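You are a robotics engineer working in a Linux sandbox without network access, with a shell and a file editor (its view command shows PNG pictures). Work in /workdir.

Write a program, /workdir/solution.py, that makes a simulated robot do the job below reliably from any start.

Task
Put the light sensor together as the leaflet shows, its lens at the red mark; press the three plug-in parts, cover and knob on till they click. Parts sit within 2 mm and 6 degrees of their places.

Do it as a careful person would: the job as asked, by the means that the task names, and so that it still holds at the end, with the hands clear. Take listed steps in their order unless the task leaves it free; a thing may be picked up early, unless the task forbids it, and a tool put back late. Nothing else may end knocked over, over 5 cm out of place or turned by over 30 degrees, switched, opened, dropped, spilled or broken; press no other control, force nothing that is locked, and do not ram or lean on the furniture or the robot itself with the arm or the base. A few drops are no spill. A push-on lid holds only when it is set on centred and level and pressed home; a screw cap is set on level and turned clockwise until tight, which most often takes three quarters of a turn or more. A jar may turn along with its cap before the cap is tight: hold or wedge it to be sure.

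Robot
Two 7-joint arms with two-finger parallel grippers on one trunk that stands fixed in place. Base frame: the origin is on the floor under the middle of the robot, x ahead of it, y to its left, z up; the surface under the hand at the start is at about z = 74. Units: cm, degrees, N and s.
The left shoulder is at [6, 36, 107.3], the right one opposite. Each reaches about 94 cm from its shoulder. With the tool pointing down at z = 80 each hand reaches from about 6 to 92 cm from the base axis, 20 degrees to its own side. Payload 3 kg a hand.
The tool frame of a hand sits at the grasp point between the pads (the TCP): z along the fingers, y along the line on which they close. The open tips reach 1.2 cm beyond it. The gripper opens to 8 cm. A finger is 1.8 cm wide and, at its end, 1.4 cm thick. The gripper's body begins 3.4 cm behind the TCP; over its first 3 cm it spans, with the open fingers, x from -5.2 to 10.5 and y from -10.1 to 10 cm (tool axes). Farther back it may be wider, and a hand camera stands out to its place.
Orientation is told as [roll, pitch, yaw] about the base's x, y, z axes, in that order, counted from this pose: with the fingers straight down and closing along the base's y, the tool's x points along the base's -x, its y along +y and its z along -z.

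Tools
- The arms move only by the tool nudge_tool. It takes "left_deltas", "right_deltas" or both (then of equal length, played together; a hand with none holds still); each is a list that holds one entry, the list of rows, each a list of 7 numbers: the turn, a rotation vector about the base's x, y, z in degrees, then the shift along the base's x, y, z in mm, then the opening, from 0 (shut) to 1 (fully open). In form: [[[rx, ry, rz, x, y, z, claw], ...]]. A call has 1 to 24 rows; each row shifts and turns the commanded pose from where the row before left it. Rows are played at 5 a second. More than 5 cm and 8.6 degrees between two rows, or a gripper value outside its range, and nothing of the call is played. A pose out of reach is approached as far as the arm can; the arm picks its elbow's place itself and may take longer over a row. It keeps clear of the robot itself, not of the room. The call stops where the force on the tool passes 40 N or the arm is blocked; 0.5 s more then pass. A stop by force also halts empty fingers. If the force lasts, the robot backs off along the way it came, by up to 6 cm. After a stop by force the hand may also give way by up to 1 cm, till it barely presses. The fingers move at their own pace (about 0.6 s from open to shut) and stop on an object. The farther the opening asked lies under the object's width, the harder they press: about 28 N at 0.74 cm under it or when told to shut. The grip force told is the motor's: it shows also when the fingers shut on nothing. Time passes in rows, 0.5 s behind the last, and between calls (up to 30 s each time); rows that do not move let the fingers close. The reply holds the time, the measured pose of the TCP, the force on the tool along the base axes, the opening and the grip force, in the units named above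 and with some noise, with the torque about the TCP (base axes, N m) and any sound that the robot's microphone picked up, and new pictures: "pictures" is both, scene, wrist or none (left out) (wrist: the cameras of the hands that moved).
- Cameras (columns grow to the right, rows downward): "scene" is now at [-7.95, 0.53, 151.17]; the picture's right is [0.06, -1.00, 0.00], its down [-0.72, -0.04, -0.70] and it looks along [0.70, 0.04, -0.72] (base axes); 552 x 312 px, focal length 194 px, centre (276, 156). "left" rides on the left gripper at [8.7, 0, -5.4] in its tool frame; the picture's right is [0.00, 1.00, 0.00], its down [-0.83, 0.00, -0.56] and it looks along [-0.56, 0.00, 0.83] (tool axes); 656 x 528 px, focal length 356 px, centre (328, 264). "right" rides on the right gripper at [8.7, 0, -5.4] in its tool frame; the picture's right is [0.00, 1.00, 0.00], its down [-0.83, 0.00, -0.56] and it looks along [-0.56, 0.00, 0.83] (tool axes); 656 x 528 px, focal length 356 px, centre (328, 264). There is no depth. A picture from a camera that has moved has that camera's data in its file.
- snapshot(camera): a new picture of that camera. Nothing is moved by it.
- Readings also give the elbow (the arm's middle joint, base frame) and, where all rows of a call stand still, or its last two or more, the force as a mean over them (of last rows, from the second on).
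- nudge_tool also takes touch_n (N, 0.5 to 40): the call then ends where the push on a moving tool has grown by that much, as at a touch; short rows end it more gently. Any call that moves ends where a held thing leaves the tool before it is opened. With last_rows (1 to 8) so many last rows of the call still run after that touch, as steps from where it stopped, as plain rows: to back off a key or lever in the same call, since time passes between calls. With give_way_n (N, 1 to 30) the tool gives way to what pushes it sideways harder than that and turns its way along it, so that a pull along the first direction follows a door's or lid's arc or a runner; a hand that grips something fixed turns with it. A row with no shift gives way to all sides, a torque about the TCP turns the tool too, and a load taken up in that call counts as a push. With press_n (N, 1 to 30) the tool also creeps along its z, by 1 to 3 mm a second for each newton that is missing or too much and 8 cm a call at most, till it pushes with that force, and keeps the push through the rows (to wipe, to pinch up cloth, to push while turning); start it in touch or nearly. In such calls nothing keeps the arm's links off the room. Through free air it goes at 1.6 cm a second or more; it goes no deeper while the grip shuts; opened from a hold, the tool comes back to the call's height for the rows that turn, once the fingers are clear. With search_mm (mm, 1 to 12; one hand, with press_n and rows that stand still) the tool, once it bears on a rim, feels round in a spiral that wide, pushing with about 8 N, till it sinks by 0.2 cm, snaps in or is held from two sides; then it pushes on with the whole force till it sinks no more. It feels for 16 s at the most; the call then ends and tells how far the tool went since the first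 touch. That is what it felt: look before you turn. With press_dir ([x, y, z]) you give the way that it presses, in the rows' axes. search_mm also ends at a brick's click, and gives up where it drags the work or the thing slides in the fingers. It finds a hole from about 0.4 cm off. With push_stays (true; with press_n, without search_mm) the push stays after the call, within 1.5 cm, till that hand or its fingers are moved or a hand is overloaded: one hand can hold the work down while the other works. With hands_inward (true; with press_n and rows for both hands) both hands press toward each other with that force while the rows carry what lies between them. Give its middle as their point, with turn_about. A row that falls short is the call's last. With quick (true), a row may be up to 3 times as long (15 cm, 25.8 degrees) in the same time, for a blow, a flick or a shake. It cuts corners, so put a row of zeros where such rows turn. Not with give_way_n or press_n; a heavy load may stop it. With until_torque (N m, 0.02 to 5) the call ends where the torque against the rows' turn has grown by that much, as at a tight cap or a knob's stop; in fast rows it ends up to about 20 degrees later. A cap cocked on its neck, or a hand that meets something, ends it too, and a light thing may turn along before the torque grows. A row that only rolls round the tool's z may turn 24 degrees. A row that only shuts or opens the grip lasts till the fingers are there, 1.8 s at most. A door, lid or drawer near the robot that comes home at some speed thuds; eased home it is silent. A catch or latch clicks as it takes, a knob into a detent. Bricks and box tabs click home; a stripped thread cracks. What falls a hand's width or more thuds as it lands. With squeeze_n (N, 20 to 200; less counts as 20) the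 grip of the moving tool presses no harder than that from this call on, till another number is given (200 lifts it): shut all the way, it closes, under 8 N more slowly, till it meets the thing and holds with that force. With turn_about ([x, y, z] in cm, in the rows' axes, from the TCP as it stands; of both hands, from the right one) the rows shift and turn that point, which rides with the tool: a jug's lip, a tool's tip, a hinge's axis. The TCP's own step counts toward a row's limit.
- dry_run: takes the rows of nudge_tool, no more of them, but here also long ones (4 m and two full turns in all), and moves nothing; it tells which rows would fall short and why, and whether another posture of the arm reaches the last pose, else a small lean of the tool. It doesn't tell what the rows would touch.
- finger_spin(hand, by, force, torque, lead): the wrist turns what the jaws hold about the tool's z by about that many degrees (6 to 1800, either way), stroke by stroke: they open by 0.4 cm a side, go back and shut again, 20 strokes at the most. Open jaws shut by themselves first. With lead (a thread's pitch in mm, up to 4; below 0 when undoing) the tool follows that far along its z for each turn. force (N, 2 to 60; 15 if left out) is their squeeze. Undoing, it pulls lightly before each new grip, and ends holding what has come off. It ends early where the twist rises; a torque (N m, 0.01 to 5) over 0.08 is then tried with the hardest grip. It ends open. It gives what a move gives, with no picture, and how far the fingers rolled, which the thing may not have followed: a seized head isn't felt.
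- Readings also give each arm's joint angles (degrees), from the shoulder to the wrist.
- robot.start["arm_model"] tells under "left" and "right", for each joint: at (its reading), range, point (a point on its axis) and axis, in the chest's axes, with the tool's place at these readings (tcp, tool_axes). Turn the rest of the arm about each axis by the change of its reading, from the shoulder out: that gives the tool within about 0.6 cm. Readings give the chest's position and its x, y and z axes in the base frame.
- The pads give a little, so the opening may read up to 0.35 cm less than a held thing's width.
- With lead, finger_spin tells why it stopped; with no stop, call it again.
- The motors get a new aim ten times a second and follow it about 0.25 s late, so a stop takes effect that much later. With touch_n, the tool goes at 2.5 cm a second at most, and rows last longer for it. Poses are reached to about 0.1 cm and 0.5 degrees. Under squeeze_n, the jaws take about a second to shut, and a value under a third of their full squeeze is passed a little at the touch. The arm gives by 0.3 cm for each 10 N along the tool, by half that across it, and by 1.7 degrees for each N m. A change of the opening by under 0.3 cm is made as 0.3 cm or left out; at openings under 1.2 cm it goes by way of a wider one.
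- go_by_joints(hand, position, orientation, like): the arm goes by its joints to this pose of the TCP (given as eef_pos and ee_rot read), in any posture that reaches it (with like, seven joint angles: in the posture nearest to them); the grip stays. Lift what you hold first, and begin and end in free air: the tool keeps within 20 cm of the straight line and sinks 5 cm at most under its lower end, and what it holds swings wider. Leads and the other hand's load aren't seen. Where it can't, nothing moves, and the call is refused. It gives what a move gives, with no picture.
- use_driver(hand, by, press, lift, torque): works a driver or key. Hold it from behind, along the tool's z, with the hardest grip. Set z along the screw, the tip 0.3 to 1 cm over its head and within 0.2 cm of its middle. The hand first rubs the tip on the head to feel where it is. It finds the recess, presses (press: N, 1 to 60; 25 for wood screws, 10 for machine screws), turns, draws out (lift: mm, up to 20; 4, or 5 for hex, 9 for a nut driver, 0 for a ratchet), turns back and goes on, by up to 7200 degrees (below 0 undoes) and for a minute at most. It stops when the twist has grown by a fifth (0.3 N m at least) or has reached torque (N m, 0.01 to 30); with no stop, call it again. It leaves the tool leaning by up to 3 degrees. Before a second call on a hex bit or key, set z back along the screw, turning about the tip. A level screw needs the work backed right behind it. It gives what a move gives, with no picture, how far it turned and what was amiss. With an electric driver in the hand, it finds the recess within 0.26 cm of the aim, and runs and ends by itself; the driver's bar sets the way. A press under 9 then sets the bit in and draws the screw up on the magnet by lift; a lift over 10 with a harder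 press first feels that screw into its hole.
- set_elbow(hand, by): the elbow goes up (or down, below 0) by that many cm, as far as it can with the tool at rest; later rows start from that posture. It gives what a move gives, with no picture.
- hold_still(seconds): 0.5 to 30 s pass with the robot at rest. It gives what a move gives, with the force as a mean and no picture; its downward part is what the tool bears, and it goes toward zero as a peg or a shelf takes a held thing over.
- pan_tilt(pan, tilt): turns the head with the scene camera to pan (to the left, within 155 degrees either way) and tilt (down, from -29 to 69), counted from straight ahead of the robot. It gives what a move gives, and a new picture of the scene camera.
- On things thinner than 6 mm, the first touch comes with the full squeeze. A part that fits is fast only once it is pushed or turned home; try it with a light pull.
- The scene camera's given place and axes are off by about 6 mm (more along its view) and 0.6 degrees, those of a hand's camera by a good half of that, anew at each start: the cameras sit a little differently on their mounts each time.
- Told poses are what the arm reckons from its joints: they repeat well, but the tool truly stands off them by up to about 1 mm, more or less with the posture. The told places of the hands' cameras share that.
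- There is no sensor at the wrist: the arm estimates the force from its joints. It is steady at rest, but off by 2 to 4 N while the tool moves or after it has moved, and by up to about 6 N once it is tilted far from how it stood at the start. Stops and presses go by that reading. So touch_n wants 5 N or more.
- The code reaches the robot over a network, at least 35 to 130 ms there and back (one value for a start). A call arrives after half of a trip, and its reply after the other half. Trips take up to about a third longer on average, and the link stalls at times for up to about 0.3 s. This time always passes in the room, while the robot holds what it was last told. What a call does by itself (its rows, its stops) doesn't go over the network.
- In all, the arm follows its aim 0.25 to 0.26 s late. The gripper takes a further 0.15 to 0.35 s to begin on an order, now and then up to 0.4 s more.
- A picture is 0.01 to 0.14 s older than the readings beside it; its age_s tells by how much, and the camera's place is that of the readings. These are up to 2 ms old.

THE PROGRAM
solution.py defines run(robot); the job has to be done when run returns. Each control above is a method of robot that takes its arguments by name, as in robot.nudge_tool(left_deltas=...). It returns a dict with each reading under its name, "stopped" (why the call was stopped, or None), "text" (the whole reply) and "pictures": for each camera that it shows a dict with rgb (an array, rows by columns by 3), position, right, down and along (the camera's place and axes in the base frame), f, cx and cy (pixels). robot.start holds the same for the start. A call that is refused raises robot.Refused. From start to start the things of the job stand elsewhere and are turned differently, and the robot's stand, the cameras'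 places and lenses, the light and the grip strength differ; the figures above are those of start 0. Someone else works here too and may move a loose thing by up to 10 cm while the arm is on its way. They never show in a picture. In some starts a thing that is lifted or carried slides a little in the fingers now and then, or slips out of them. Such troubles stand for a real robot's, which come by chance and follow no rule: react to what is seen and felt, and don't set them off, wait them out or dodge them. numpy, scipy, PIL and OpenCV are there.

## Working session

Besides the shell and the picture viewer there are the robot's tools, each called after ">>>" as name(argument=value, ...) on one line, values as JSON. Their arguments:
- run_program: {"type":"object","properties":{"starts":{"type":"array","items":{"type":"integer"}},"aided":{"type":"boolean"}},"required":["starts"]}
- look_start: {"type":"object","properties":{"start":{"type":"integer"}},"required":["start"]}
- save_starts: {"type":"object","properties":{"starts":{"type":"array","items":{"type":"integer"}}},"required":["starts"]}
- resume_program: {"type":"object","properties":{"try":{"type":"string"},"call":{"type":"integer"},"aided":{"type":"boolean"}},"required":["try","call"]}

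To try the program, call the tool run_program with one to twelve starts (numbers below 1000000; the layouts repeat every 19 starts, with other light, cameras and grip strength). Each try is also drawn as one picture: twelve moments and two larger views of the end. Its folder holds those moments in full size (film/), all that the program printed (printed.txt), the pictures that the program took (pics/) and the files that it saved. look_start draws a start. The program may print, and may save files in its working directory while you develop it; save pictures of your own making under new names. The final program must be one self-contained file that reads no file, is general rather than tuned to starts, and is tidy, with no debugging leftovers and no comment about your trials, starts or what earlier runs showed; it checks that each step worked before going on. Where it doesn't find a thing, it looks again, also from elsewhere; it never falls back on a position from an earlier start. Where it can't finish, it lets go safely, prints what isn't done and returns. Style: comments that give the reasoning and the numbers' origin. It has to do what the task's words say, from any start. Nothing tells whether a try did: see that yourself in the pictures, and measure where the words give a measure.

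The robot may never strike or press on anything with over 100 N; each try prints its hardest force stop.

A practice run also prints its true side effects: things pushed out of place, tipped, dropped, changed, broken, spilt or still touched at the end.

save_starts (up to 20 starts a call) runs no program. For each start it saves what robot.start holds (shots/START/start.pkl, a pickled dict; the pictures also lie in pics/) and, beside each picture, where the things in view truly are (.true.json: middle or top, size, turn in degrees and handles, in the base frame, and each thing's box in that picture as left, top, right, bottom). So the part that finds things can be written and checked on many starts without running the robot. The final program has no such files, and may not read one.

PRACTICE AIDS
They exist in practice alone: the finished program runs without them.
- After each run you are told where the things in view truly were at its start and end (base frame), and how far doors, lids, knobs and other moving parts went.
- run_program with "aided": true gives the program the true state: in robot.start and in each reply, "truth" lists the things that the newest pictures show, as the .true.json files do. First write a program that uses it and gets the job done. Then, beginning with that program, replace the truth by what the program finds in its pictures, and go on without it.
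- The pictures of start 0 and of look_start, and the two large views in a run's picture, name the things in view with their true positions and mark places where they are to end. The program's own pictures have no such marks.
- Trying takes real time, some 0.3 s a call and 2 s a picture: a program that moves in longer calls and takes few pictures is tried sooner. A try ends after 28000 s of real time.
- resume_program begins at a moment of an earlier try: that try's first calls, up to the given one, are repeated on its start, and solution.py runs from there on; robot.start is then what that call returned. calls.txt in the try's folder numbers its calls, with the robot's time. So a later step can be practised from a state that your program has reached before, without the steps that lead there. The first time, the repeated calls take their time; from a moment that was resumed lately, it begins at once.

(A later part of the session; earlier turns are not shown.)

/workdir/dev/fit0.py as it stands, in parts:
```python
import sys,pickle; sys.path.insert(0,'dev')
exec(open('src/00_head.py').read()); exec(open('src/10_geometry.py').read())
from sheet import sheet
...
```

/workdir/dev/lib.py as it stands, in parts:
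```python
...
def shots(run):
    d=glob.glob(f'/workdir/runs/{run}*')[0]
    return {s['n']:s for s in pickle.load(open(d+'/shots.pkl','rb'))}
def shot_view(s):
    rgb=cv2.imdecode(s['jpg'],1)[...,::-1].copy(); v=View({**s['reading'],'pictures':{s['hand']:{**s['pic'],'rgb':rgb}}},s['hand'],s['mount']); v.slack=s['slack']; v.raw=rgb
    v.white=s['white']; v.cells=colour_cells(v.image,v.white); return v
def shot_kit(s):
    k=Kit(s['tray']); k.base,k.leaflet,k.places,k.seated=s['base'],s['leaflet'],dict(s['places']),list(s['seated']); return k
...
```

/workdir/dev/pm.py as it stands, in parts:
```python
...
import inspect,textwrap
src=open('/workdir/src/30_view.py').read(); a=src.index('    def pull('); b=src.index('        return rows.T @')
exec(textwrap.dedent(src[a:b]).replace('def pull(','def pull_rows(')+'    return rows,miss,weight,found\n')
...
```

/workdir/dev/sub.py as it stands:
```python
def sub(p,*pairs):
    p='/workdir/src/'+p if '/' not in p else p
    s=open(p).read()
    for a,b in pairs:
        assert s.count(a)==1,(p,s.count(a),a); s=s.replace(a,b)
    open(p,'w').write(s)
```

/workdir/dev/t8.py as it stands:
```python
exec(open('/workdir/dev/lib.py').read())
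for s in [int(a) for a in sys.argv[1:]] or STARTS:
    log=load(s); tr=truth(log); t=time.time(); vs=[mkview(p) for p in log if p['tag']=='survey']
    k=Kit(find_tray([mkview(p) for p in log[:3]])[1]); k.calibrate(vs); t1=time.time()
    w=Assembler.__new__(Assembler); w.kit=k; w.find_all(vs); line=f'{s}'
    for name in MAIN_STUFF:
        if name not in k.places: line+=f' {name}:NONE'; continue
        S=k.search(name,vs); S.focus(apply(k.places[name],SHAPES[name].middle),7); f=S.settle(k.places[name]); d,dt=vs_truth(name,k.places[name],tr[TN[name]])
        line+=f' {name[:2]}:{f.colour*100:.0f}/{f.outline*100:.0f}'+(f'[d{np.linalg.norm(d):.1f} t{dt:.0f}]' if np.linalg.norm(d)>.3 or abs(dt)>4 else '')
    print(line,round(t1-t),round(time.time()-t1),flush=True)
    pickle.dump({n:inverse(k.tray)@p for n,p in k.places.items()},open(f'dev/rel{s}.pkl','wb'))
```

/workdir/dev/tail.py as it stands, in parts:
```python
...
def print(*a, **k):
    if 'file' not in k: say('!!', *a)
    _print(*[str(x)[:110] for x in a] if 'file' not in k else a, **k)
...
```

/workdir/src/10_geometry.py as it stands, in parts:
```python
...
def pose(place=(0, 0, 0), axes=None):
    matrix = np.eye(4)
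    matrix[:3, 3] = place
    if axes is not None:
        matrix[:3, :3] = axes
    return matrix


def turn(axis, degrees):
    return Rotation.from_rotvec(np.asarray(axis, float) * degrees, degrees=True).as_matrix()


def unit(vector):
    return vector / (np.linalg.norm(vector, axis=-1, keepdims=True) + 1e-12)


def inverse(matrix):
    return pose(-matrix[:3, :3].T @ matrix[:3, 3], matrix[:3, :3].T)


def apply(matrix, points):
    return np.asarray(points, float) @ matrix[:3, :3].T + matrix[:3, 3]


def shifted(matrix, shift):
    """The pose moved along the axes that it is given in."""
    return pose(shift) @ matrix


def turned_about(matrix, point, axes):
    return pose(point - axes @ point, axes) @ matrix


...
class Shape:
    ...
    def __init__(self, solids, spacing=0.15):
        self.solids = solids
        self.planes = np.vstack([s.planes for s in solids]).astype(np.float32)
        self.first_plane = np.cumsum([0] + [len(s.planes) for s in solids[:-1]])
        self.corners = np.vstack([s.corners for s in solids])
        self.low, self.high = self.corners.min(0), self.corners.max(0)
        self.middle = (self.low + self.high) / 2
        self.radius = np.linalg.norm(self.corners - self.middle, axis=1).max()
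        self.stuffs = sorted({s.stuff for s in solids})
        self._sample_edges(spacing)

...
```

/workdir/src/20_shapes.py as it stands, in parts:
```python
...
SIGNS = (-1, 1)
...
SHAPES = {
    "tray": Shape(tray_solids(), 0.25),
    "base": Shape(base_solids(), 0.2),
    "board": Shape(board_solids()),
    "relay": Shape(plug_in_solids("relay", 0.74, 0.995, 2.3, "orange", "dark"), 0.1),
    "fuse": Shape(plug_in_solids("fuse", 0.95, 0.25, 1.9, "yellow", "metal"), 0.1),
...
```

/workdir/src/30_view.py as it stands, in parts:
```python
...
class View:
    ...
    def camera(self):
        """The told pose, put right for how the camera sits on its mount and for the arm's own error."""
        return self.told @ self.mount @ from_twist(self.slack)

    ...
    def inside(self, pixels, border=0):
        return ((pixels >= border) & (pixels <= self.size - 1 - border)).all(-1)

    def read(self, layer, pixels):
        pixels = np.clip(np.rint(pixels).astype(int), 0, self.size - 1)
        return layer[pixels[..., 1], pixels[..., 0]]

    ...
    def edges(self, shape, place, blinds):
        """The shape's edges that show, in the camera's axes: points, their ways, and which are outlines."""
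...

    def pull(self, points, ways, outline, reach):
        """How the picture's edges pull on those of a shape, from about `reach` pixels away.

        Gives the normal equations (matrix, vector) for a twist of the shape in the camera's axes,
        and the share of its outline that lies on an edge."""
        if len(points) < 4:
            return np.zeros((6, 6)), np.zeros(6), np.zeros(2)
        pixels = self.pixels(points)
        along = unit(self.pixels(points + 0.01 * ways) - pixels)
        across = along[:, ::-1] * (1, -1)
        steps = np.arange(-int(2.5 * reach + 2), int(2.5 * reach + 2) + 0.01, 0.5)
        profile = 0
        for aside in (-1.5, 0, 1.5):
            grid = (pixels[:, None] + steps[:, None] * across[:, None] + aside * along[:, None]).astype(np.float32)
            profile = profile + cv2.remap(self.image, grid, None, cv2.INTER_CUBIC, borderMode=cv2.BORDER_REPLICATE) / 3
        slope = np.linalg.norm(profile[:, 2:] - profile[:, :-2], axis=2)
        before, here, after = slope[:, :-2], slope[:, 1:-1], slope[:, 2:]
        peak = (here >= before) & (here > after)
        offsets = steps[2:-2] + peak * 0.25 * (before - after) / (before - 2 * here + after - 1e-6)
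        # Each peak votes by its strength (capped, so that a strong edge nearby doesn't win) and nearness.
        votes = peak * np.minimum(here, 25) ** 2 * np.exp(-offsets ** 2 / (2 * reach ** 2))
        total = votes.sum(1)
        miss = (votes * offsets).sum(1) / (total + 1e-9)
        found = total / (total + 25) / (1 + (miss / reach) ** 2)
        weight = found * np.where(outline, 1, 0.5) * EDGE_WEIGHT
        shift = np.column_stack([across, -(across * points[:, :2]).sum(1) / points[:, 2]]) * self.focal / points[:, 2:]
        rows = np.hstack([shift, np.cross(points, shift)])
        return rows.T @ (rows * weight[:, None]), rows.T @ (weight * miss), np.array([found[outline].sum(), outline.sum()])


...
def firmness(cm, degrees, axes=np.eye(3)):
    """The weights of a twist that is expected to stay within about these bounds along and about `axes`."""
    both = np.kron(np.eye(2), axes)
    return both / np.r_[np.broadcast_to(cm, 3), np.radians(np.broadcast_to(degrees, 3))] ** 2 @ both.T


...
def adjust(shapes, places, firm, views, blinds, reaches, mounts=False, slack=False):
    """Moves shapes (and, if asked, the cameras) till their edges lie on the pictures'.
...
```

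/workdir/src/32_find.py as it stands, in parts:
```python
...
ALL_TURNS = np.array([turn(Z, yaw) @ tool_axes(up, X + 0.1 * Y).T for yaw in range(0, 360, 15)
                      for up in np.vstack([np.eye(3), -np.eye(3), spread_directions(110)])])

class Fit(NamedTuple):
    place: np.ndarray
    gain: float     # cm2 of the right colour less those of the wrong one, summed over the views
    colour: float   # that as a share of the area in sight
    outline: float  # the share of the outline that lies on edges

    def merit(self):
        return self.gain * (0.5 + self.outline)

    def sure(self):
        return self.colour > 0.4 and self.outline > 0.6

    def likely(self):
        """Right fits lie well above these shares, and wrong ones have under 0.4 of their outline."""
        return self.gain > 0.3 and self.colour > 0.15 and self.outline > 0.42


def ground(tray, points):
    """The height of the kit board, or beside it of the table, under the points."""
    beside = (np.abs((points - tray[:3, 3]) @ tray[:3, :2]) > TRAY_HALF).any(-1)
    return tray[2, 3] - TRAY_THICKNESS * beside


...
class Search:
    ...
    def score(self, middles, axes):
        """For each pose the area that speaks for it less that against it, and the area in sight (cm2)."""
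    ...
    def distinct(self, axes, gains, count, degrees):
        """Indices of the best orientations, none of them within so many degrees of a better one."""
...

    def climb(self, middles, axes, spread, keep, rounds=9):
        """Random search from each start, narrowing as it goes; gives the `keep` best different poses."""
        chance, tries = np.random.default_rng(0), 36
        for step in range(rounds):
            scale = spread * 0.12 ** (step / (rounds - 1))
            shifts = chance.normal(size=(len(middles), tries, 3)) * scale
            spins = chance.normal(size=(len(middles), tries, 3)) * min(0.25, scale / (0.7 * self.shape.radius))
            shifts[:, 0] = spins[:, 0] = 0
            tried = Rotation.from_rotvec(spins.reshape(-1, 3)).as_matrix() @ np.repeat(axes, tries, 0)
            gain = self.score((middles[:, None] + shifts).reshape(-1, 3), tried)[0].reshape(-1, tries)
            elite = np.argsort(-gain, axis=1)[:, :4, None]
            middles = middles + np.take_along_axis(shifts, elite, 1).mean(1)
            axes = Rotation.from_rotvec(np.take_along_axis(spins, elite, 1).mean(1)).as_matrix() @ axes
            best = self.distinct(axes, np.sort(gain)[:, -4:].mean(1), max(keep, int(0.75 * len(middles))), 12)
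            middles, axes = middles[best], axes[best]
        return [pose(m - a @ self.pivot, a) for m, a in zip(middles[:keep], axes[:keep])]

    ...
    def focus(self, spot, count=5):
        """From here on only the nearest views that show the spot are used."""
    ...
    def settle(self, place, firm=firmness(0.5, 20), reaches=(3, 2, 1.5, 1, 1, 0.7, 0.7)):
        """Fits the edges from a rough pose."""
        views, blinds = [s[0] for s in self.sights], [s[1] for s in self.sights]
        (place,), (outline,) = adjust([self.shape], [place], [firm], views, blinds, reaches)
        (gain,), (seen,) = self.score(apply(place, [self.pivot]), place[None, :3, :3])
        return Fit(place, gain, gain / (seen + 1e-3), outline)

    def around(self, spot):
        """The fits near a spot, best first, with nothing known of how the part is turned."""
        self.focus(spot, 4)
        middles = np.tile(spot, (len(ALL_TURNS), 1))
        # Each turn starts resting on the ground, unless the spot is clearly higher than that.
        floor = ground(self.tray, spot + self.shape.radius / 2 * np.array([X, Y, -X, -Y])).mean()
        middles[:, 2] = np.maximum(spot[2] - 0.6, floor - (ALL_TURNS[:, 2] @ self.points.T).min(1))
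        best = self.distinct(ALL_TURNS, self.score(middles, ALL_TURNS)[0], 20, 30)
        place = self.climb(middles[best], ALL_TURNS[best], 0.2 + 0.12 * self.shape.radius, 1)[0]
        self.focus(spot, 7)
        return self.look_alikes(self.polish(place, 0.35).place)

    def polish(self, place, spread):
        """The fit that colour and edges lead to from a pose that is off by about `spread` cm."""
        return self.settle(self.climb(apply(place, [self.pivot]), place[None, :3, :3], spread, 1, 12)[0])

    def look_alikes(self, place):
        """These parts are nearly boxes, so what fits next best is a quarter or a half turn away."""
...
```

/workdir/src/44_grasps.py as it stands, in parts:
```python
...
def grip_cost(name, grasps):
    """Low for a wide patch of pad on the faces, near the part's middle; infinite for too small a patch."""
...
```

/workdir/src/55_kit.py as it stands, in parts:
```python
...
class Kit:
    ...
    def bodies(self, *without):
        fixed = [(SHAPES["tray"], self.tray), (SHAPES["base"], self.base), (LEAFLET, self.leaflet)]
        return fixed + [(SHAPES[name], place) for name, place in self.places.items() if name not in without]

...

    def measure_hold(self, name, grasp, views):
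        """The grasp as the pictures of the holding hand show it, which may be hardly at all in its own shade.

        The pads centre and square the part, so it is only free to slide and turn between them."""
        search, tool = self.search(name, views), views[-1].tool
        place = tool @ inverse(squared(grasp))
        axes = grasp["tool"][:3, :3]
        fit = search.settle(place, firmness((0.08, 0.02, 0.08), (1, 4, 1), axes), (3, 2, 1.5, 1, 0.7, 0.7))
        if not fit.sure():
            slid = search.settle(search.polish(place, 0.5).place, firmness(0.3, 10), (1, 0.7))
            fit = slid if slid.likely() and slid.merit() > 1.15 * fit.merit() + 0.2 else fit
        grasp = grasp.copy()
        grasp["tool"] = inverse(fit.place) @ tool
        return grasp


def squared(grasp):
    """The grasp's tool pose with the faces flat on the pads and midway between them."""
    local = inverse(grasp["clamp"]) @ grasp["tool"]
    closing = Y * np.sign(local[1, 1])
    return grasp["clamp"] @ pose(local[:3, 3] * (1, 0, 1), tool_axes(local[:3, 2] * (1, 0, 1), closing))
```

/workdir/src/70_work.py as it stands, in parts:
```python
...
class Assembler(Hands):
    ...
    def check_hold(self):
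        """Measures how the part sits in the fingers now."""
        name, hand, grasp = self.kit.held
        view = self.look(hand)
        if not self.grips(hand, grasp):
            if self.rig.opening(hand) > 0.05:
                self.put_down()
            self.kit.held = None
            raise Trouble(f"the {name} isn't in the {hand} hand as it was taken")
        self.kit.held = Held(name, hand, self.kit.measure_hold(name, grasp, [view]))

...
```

View /workdir/dev/o.png

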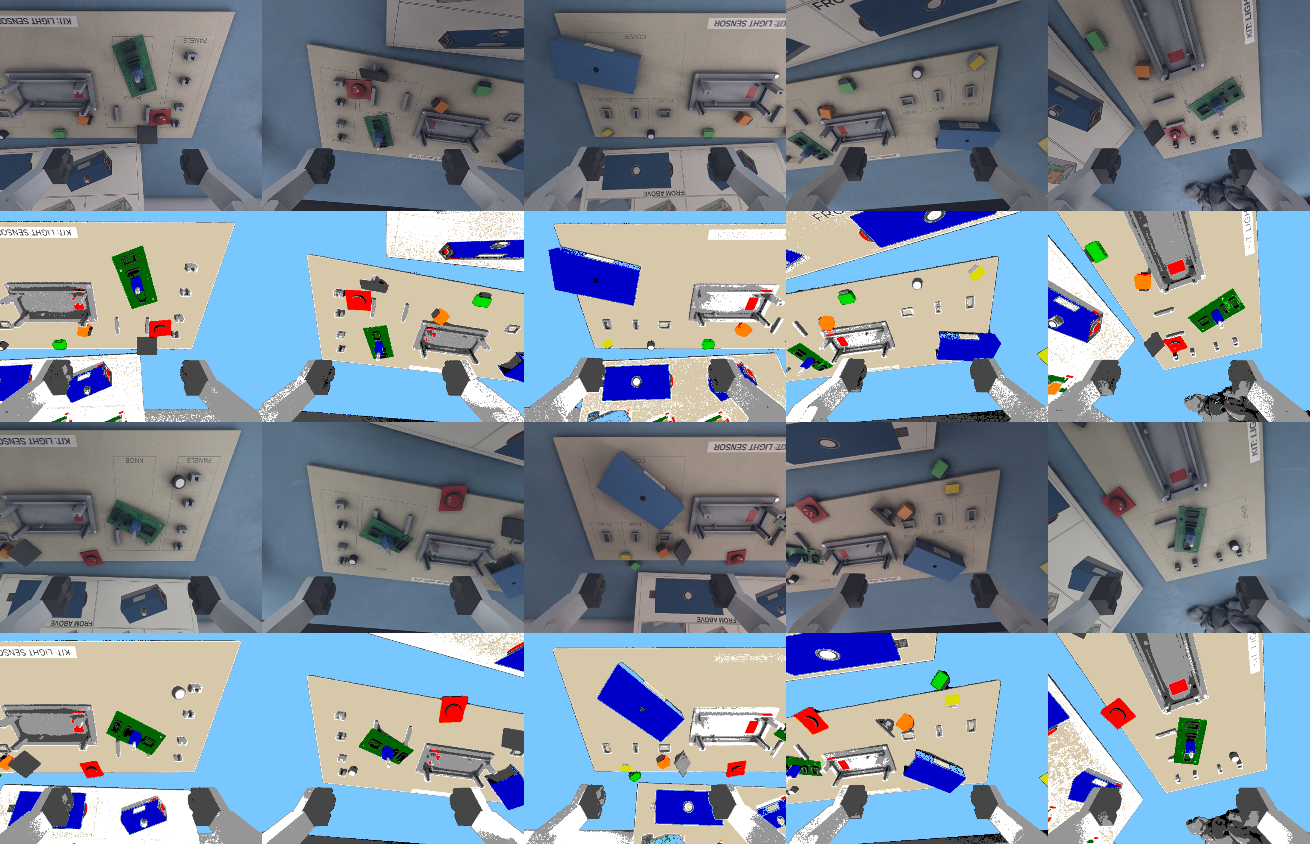

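```bash
cd /workdir && cat dev/par.sh && python - <<'EOF'
exec(open('/workdir/dev/sub.py').read())
sub('32_find.py',
('''    def climb(self, middles, axes, spread, keep, rounds=9):
        """Random search from each start, narrowing as it goes; gives the `keep` best different poses."""''',
'''    def climb(self, middles, axes, spread, keep, rounds=9, level=False):
        """Random search from each start, narrowing as it goes; gives the `keep` best different poses.

        With `level` the part only slides and turns on the ground."""'''),
('''            shifts[:, 0] = spins[:, 0] = 0
''','''            shifts[:, 0] = spins[:, 0] = 0
            if level:
                shifts[..., 2] = spins[..., :2] = 0
'''),
('''        middles = np.tile(spot, (len(ALL_TURNS), 1))
        # Each turn starts resting on the ground, unless the spot is clearly higher than that.
        floor = ground(self.tray, spot + self.shape.radius / 2 * np.array([X, Y, -X, -Y])).mean()
        middles[:, 2] = np.maximum(spot[2] - 0.6, floor - (ALL_TURNS[:, 2] @ self.points.T).min(1))
        best = self.distinct(ALL_TURNS, self.score(middles, ALL_TURNS)[0], 20, 30)
        place = self.climb(middles[best], ALL_TURNS[best], 0.2 + 0.12 * self.shape.radius, 1)[0]
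        self.focus(spot, 7)
        return self.look_alikes(self.polish(place, 0.35).place)
''','''        floors, spread = ground(self.tray, spot + self.shape.radius / 2 * np.array([X, Y, -X, -Y])), 0.2 + 0.15 * self.shape.radius
        roughs = []
        # Most parts lie flat on the ground; the others lean on something, and may lie higher.
        for turns, floor, level in ((FLAT_TURNS, floors.max(), True), (ALL_TURNS, floors.mean(), False)):
            middles = np.tile(spot, (len(turns), 1))
            middles[:, 2] = np.maximum(floor - (turns[:, 2] @ self.points.T).min(1), 0 if level else spot[2] - 0.6)
            best = self.distinct(turns, self.score(middles, turns)[0], 20, 30)
            roughs.append(self.climb(middles[best], turns[best], spread, 3, level=level))
        self.focus(spot, 7)
        fits = [self.settle(rough) for rough in roughs[0]] + [self.polish(roughs[1][0], 0.35)]
        return self.look_alikes(max(fits, key=Fit.merit).place)
'''),
('''

class Fit(''','''FLAT_TURNS = ALL_TURNS[np.abs(ALL_TURNS[:, 2]).max(1) > 0.9999]


class Fit('''),
('''        return self.gain * (0.5 + self.outline)
''','''        return self.gain * (0.3 + self.outline)
'''))
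EOF
time bash dev/par.sh dev/t8.py
```

```text
export OMP_NUM_THREADS=1; (python $1 19 20 21 22 23 24 25 26 27 28 > /tmp/a.txt 2>&1 & python $1 29 30 31 32 33 34 35 36 37 > /tmp/b.txt 2>&1; wait); cat /tmp/a.txt /tmp/b.txt
19 bo:64/53 co:43/70 le:66/68 re:73/66 pl:70/65 fu:66/68 so:70/70[d0.1 t98] kn:47/65 4 30
20 bo:66/66 co:36/75 le:60/79 re:58/79 pl:66/80 fu:78/78 so:70/79 kn:47/87 4 20
21 bo:51/77 co:42/81 le:67/82 re:74/79 pl:73/72 fu:79/75 so:80/85 kn:48/88 3 16
22 bo:57/72 co:40/77 le:60/81 re:78/81 pl:69/77 fu:73/87[d43.9 t0] so:62/69 kn:47/88 3 23
23 bo:59/73 co:50/77 le:92/79 re:82/79 pl:73/76 fu:77/74 so:56/88 kn:49/89 4 26
24 bo:59/71 co:69/79 le:60/75 re:41/78 pl:72/80 fu:60/72 so:51/77 kn:48/87 4 24
25 bo:64/74 co:55/82 le:65/80 re:81/79 pl:70/79 fu:65/73 so:80/76[d0.1 t98] kn:60/75 4 22
26 bo:62/61 co:32/71 le:47/67 re:82/75 pl:70/71 fu:67/72 so:25/74 kn:16/83 4 34
27 bo:61/64 co:46/77 le:62/80 re:84/81 pl:75/71 fu:76/78 so:57/75[d0.1 t98] kn:39/90 3 27
28 bo:62/75 co:56/85 le:71/81 re:76/83 pl:75/75 fu:69/75 so:65/90 kn:54/84 3 19
29 bo:62/62 co:51/74 le:64/80 re:65/78 pl:74/77 fu:83/74 so:70/79 kn:45/85 4 21
30 bo:67/75 co:39/74 le:64/80 re:71/83 pl:70/79 fu:77/75 so:76/87 kn:41/88 3 18
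31 bo:63/70 co:47/76 le:64/84 re:69/82 pl:71/69 fu:71/81 so:47/78 kn:49/85 3 18
32 bo:65/71 co:52/82 le:79/74 re:71/76 pl:72/73 fu:68/79 so:45/80[d0.1 t98] kn:37/90 3 19
33 bo:64/70 co:60/77 le:68/80 re:82/75 pl:71/75 fu:77/76 so:63/84 kn:44/85 3 17
34 bo:65/77 co:36/83 le:72/79 re:48/75 pl:76/75 fu:63/82 so:41/74[d0.1 t176] kn:43/88 4 29
35 bo:65/75 co:59/78 le:72/83 re:76/84 pl:78/77 fu:74/83 so:83/86 kn:57/88 4 23
36 bo:66/71 co:44/80 le:72/79 re:71/74 pl:79/69 fu:76/72 so:61/84 kn:30/82 3 25
37 bo:64/71 co:44/74 le:63/82 re:80/78 pl:69/80 fu:80/77 so:26/72 kn:41/89 4 22
real	4m39.072s
user	8m17.807s
sys	0m1.726s
```

```bash
cd /workdir && python - <<'EOF'
exec(open('/workdir/dev/sub.py').read())
sub('30_view.py',
('''    def pull(self, points, ways, outline, reach):''','''    def support(self, points, ways, blinds):
        """For each set of edge points: how many lie on an edge of the picture, less a share for those that show."""
        pixels = self.pixels(points)
        across = unit(self.pixels(points + 0.01 * ways) - pixels)[..., ::-1] * (1, -1)
        ahead, behind = (cv2.remap(self.image, (pixels + s * 1.2 * across).astype(np.float32), None, cv2.INTER_LINEAR) for s in SIGNS)
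        step = ((ahead - behind) ** 2).sum(-1) / (1 + (ahead + behind).mean(-1) / 60)  # in shade all steps are smaller
        shown = self.inside(pixels, 6) & (points[..., 2] < self.read(blinds, pixels) + 0.35)
        return ((step / (step + 40) - 0.3) * shown).sum(-1)

    def pull(self, points, ways, outline, reach):'''))
sub('10_geometry.py',('''        self.solids = solids
''','''        self.solids, self.spacing = solids, spacing
'''))
s=open('src/55_kit.py').read()
a=s.index('    def measure_hold'); b=s.index('def squared')
s=s[:a]+'''    def measure_hold(self, name, grasp, view):
        """The grasp as a picture of the holding hand shows it.

        The pads centre and square the part, so it can only have slid and turned between them.
        In its own shade little may show, so it takes clear edges to believe in a slide."""
        shape, tool, blinds = SHAPES[name], view.tool, view.blinds(self.bodies())
        place, span = tool @ inverse(squared(grasp)), np.arange(-0.8, 0.81, 0.05)
        shifts = np.array([(x, 0, z) for x in span for z in span]) @ tool[:3, :3].T
        pivot, best = apply(place, grip_cost(name, np.array([grasp]))[1][0]), (-np.inf, None)
        for angle in range(-24, 25, 4):
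            turned = turned_about(place, pivot, turn(tool[:3, 1], angle))
            points, ways, _ = view.edges(shape, turned, np.full_like(blinds, np.inf))
            if len(points):
                worth = (view.support(points + (shifts @ view.camera[:3, :3])[:, None], ways, blinds) * shape.spacing
                         - SLIDE_COST * np.sqrt(np.linalg.norm(shifts, axis=1) + abs(angle) / 25))
                best = max(best, (worth.max(), shifted(turned, shifts[worth.argmax()])), key=lambda option: option[0])
        firm = firmness((0.05, 0.02, 0.05), (1, 2.5, 1), grasp["tool"][:3, :3])
        (place,), _ = adjust([shape], [place if best[1] is None else best[1]], [firm], [view], [blinds], (1.5, 1, 0.7, 0.7))
        grasp = grasp.copy()
        grasp["tool"] = inverse(place) @ tool
        return grasp


SLIDE_COST = 1.0


'''+s[b:]
open('src/55_kit.py','w').write(s)
sub('70_work.py',('self.kit.measure_hold(name, grasp, [view])','self.kit.measure_hold(name, grasp, view)'))
EOF
cat > dev/h1.py <<'EOF'
exec(open('/workdir/dev/lib.py').read())
np.set_printoptions(precision=2)
def tw(T): return np.r_[T[:3, 3], Rotation.from_matrix(T[:3, :3]).as_rotvec(degrees=True)]
SETS={'009':(0,440),'012_start19':(0,300),'012_start20':(0,470),'012_start28':(0,90),'012_start32':(0,150),'012_start37':(240,360)}
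BAD={('012_start19',134)}
rng=np.random.default_rng(0); res=[]
SLIDE_COST=float(sys.argv[1])
for run,(lo,hi) in SETS.items():
    for n,s in shots(run).items():
        if not(lo<n<hi) or not s['held'] or s['held'][1]!=s['hand'] or (run,n) in BAD: continue
        name,h,g=s['held']; v=shot_view(s); k=shot_kit(s); out=[]
        for t in range(4):
            g2=g.copy(); a=rng.uniform(0,6.28); d=rng.uniform(.2,.5)*(t>0); th=rng.uniform(-8,8)*(t>1)
            g2['tool']=g['tool']@pose((0,0,.8))@pose((d*np.cos(a),0,d*np.sin(a)),turn(Y,th))@pose((0,0,-.8))
            r=k.measure_hold(name,g2,v); m=SHAPES[name].middle
            e=apply(inverse(r['tool']),m)-apply(inverse(g['tool']),m); out.append((np.linalg.norm(e),tw(inverse(g['tool'])@r['tool'])[4]))
        res.append(out); o=np.array(out)
        if (o[:,0]>.15).any() and len(sys.argv)>2: print(run,n,name,o[:,0],o[:,1].round(0))
res=np.array(res); print(len(res),'median',np.median(res[...,0],0),'>0.1',(res[...,0]>.1).mean(0),'>0.2',(res[...,0]>.2).mean(0),'ang>4',(abs(res[...,1])>4).mean(0))
EOF
export OMP_NUM_THREADS=1; (time python dev/h1.py 1.0 v > /tmp/a.txt) 2>&1 | grep real & python dev/h1.py 0.5 ; wait; cat /tmp/a.txt
```

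```text
82 median [0.01 0.06 0.07 0.06] >0.1 [0.11 0.38 0.4  0.39] >0.2 [0.06 0.18 0.23 0.26] ang>4 [0.04 0.09 0.07 0.1 ]
real	5m21.171s
009 127 relay [0.   0.01 0.12 0.53] [ 0. -0. -1.  3.]
009 153 relay [0.   0.24 0.34 0.44] [0. 1. 2. 3.]
009 177 relay [0.02 0.11 0.15 0.31] [-0. -0. -1.  2.]
009 294 fuse [0.15 0.24 0.76 0.57] [  5.   4. -18. -17.]
009 316 fuse [0.   0.01 0.36 0.52] [-0.  0.  2.  3.]
009 322 fuse [0.   0.49 0.55 0.52] [-0.  4.  3.  3.]
009 330 fuse [0.   0.66 1.21 0.59] [-0.  1. 12.  7.]
009 396 plug [0.01 0.27 0.11 0.09] [ 0. -2.  1. -1.]
009 420 plug [0.02 0.29 0.19 0.22] [ 0. -4. -1. -3.]
009 428 plug [0.   0.18 0.29 0.35] [  0.  -8. -12.   4.]
012_start19 56 board [0.01 0.   0.05 0.16] [-0.  0.  1.  2.]
012_start19 59 board [0.25 0.25 0.25 0.21] [-4. -4. -4. -3.]
012_start19 266 fuse [0.   0.05 0.15 0.21] [0. 0. 1. 2.]
012_start19 269 fuse [0.   0.03 0.27 0.14] [-0. -0. -2.  1.]
012_start19 280 fuse [0.   0.09 0.24 0.17] [ 0. -1. -2. -1.]
012_start19 283 fuse [0.   0.14 0.3  0.34] [ 0. -1.  2. -3.]
012_start19 294 fuse [0.   0.21 0.12 0.25] [ 0.  1.  1. -2.]
012_start19 297 fuse [0.   0.14 0.26 0.26] [ 0.  1.  2. -2.]
012_start20 110 relay [0.35 0.32 0.44 0.27] [2. 2. 3. 2.]
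012_start20 147 relay [0.   0.11 0.4  0.31] [-0. -0. -5. -5.]
012_start20 229 fuse [0.01 0.31 0.26 0.32] [-0. -1. -1. -1.]
012_start20 265 fuse [0.04 0.17 0.01 0.45] [-0. -0.  1. -1.]
012_start20 276 fuse [0.04 0.64 0.5  0.25] [-0.  0. -2. -1.]
012_start20 332 plug [0.01 0.13 0.13 0.28] [-0. -1. -1. -2.]
012_start20 335 plug [0.   0.19 0.25 0.02] [ 0.  2. -3. -0.]
012_start20 359 plug [0.01 0.07 0.22 0.22] [ 0.  1. -4. -4.]
012_start20 367 plug [0.01 0.29 0.25 0.21] [-0.  3. -7. -7.]
012_start20 455 lens panel [0.   0.3  0.44 0.16] [-0.  0.  5.  4.]
012_start20 459 lens panel [0.01 0.29 0.23 0.23] [ 0. -1. -2.  2.]
012_start20 466 lens panel [0.42 0.41 0.2  0.48] [ 4. 16.  1.  7.]
012_start32 105 relay [0.   0.27 0.17 0.  ] [-0.  1.  1. -0.]
012_start32 108 relay [0.01 0.02 0.19 0.61] [-0.  0. -2.  5.]
012_start37 331 relay [0.07 0.04 0.21 0.06] [-0. -0. -1. -0.]
012_start37 358 relay [0.   0.16 0.06 0.08] [0. 0. 0. 0.]
82 median [0.01 0.07 0.09 0.08] >0.1 [0.05 0.37 0.45 0.4 ] >0.2 [0.04 0.2  0.27 0.3 ] ang>4 [0.02 0.05 0.07 0.12]
```

```bash
cd /workdir && python - <<'EOF'
exec(open('/workdir/dev/sub.py').read())
sub('55_kit.py',
('''        The pads centre and square the part, so it can only have slid and turned between them.
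        In its own shade little may show, so it takes clear edges to believe in a slide."""''',
'''        The pads centre and square the part, so it can only have sunk and turned between them.
        In its own shade little may show, so it takes clear edges to believe in that."""'''),
('''        place, span = tool @ inverse(squared(grasp)), np.arange(-0.8, 0.81, 0.05)
        shifts = np.array([(x, 0, z) for x in span for z in span]) @ tool[:3, :3].T
''','''        place = tool @ inverse(squared(grasp))
        shifts = np.arange(0, 1.2, 0.04)[:, None] * (tool[:3, 1] * tool[2, 1] - Z)
'''),
('range(-24, 25, 4)','range(-21, 22, 3)'),
('abs(angle) / 25))','abs(angle) / 10))'))
sub('/workdir/dev/h1.py',("g2['tool']=g['tool']@pose((0,0,.8))@pose((d*np.cos(a),0,d*np.sin(a)),turn(Y,th))@pose((0,0,-.8))",
"dn=-v.tool[2,:3]*(1,0,1); dn=turn(Y,rng.normal()*10)@dn; g2['tool']=g['tool']@pose((0,0,.8))@pose(d*dn,turn(Y,th))@pose((0,0,-.8))"),("uniform(-8,8)","uniform(-4,4)*(t-1)"))
EOF
export OMP_NUM_THREADS=1; (time python dev/h1.py 1.0 v > /tmp/a.txt) 2>&1 | grep real & python dev/h1.py 0.5 ; wait; cat /tmp/a.txt
```

```text
82 median [0.01 0.04 0.03 0.04] >0.1 [0.02 0.15 0.11 0.21] >0.2 [0.01 0.05 0.06 0.04] ang>4 [0.01 0.04 0.04 0.07]
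real	0m39.196s
009 85 board [0.   0.08 0.   0.2 ] [ 0. -1. -0. -2.]
009 127 relay [0.   0.04 0.08 0.18] [0. 0. 0. 5.]
009 316 fuse [0.   0.16 0.38 0.02] [-0. -1. -2.  0.]
009 322 fuse [0.   0.13 0.16 0.09] [-0.  1.  1.  0.]
012_start19 59 board [0.24 0.24 0.26 0.3 ] [-4. -4. -4. -4.]
012_start19 67 board [0.1  0.07 0.09 0.21] [-3. -1. -2. -1.]
012_start20 200 fuse [0.01 0.16 0.03 0.01] [-0.  1. -1. -0.]
012_start20 250 fuse [0.   0.23 0.21 0.62] [-0.  1.  1. -4.]
012_start20 455 lens panel [0.   0.14 0.24 0.18] [-0.  1.  2.  0.]
012_start20 466 lens panel [0.   0.02 0.05 0.22] [ 0.  0.  0. -4.]
012_start28 59 board [0.   0.02 0.01 0.19] [-0. -0. -0. -0.]
012_start28 67 board [0.   0.26 0.01 0.01] [ 0.  8. -0.  0.]
012_start37 331 relay [0.02 0.17 0.03 0.  ] [-0.  1. -0. -0.]
012_start37 358 relay [0.   0.15 0.   0.2 ] [0. 1. 0. 1.]
82 median [0.01 0.04 0.03 0.04] >0.1 [0.02 0.16 0.11 0.21] >0.2 [0.01 0.04 0.05 0.06] ang>4 [0.   0.04 0.04 0.09]
```

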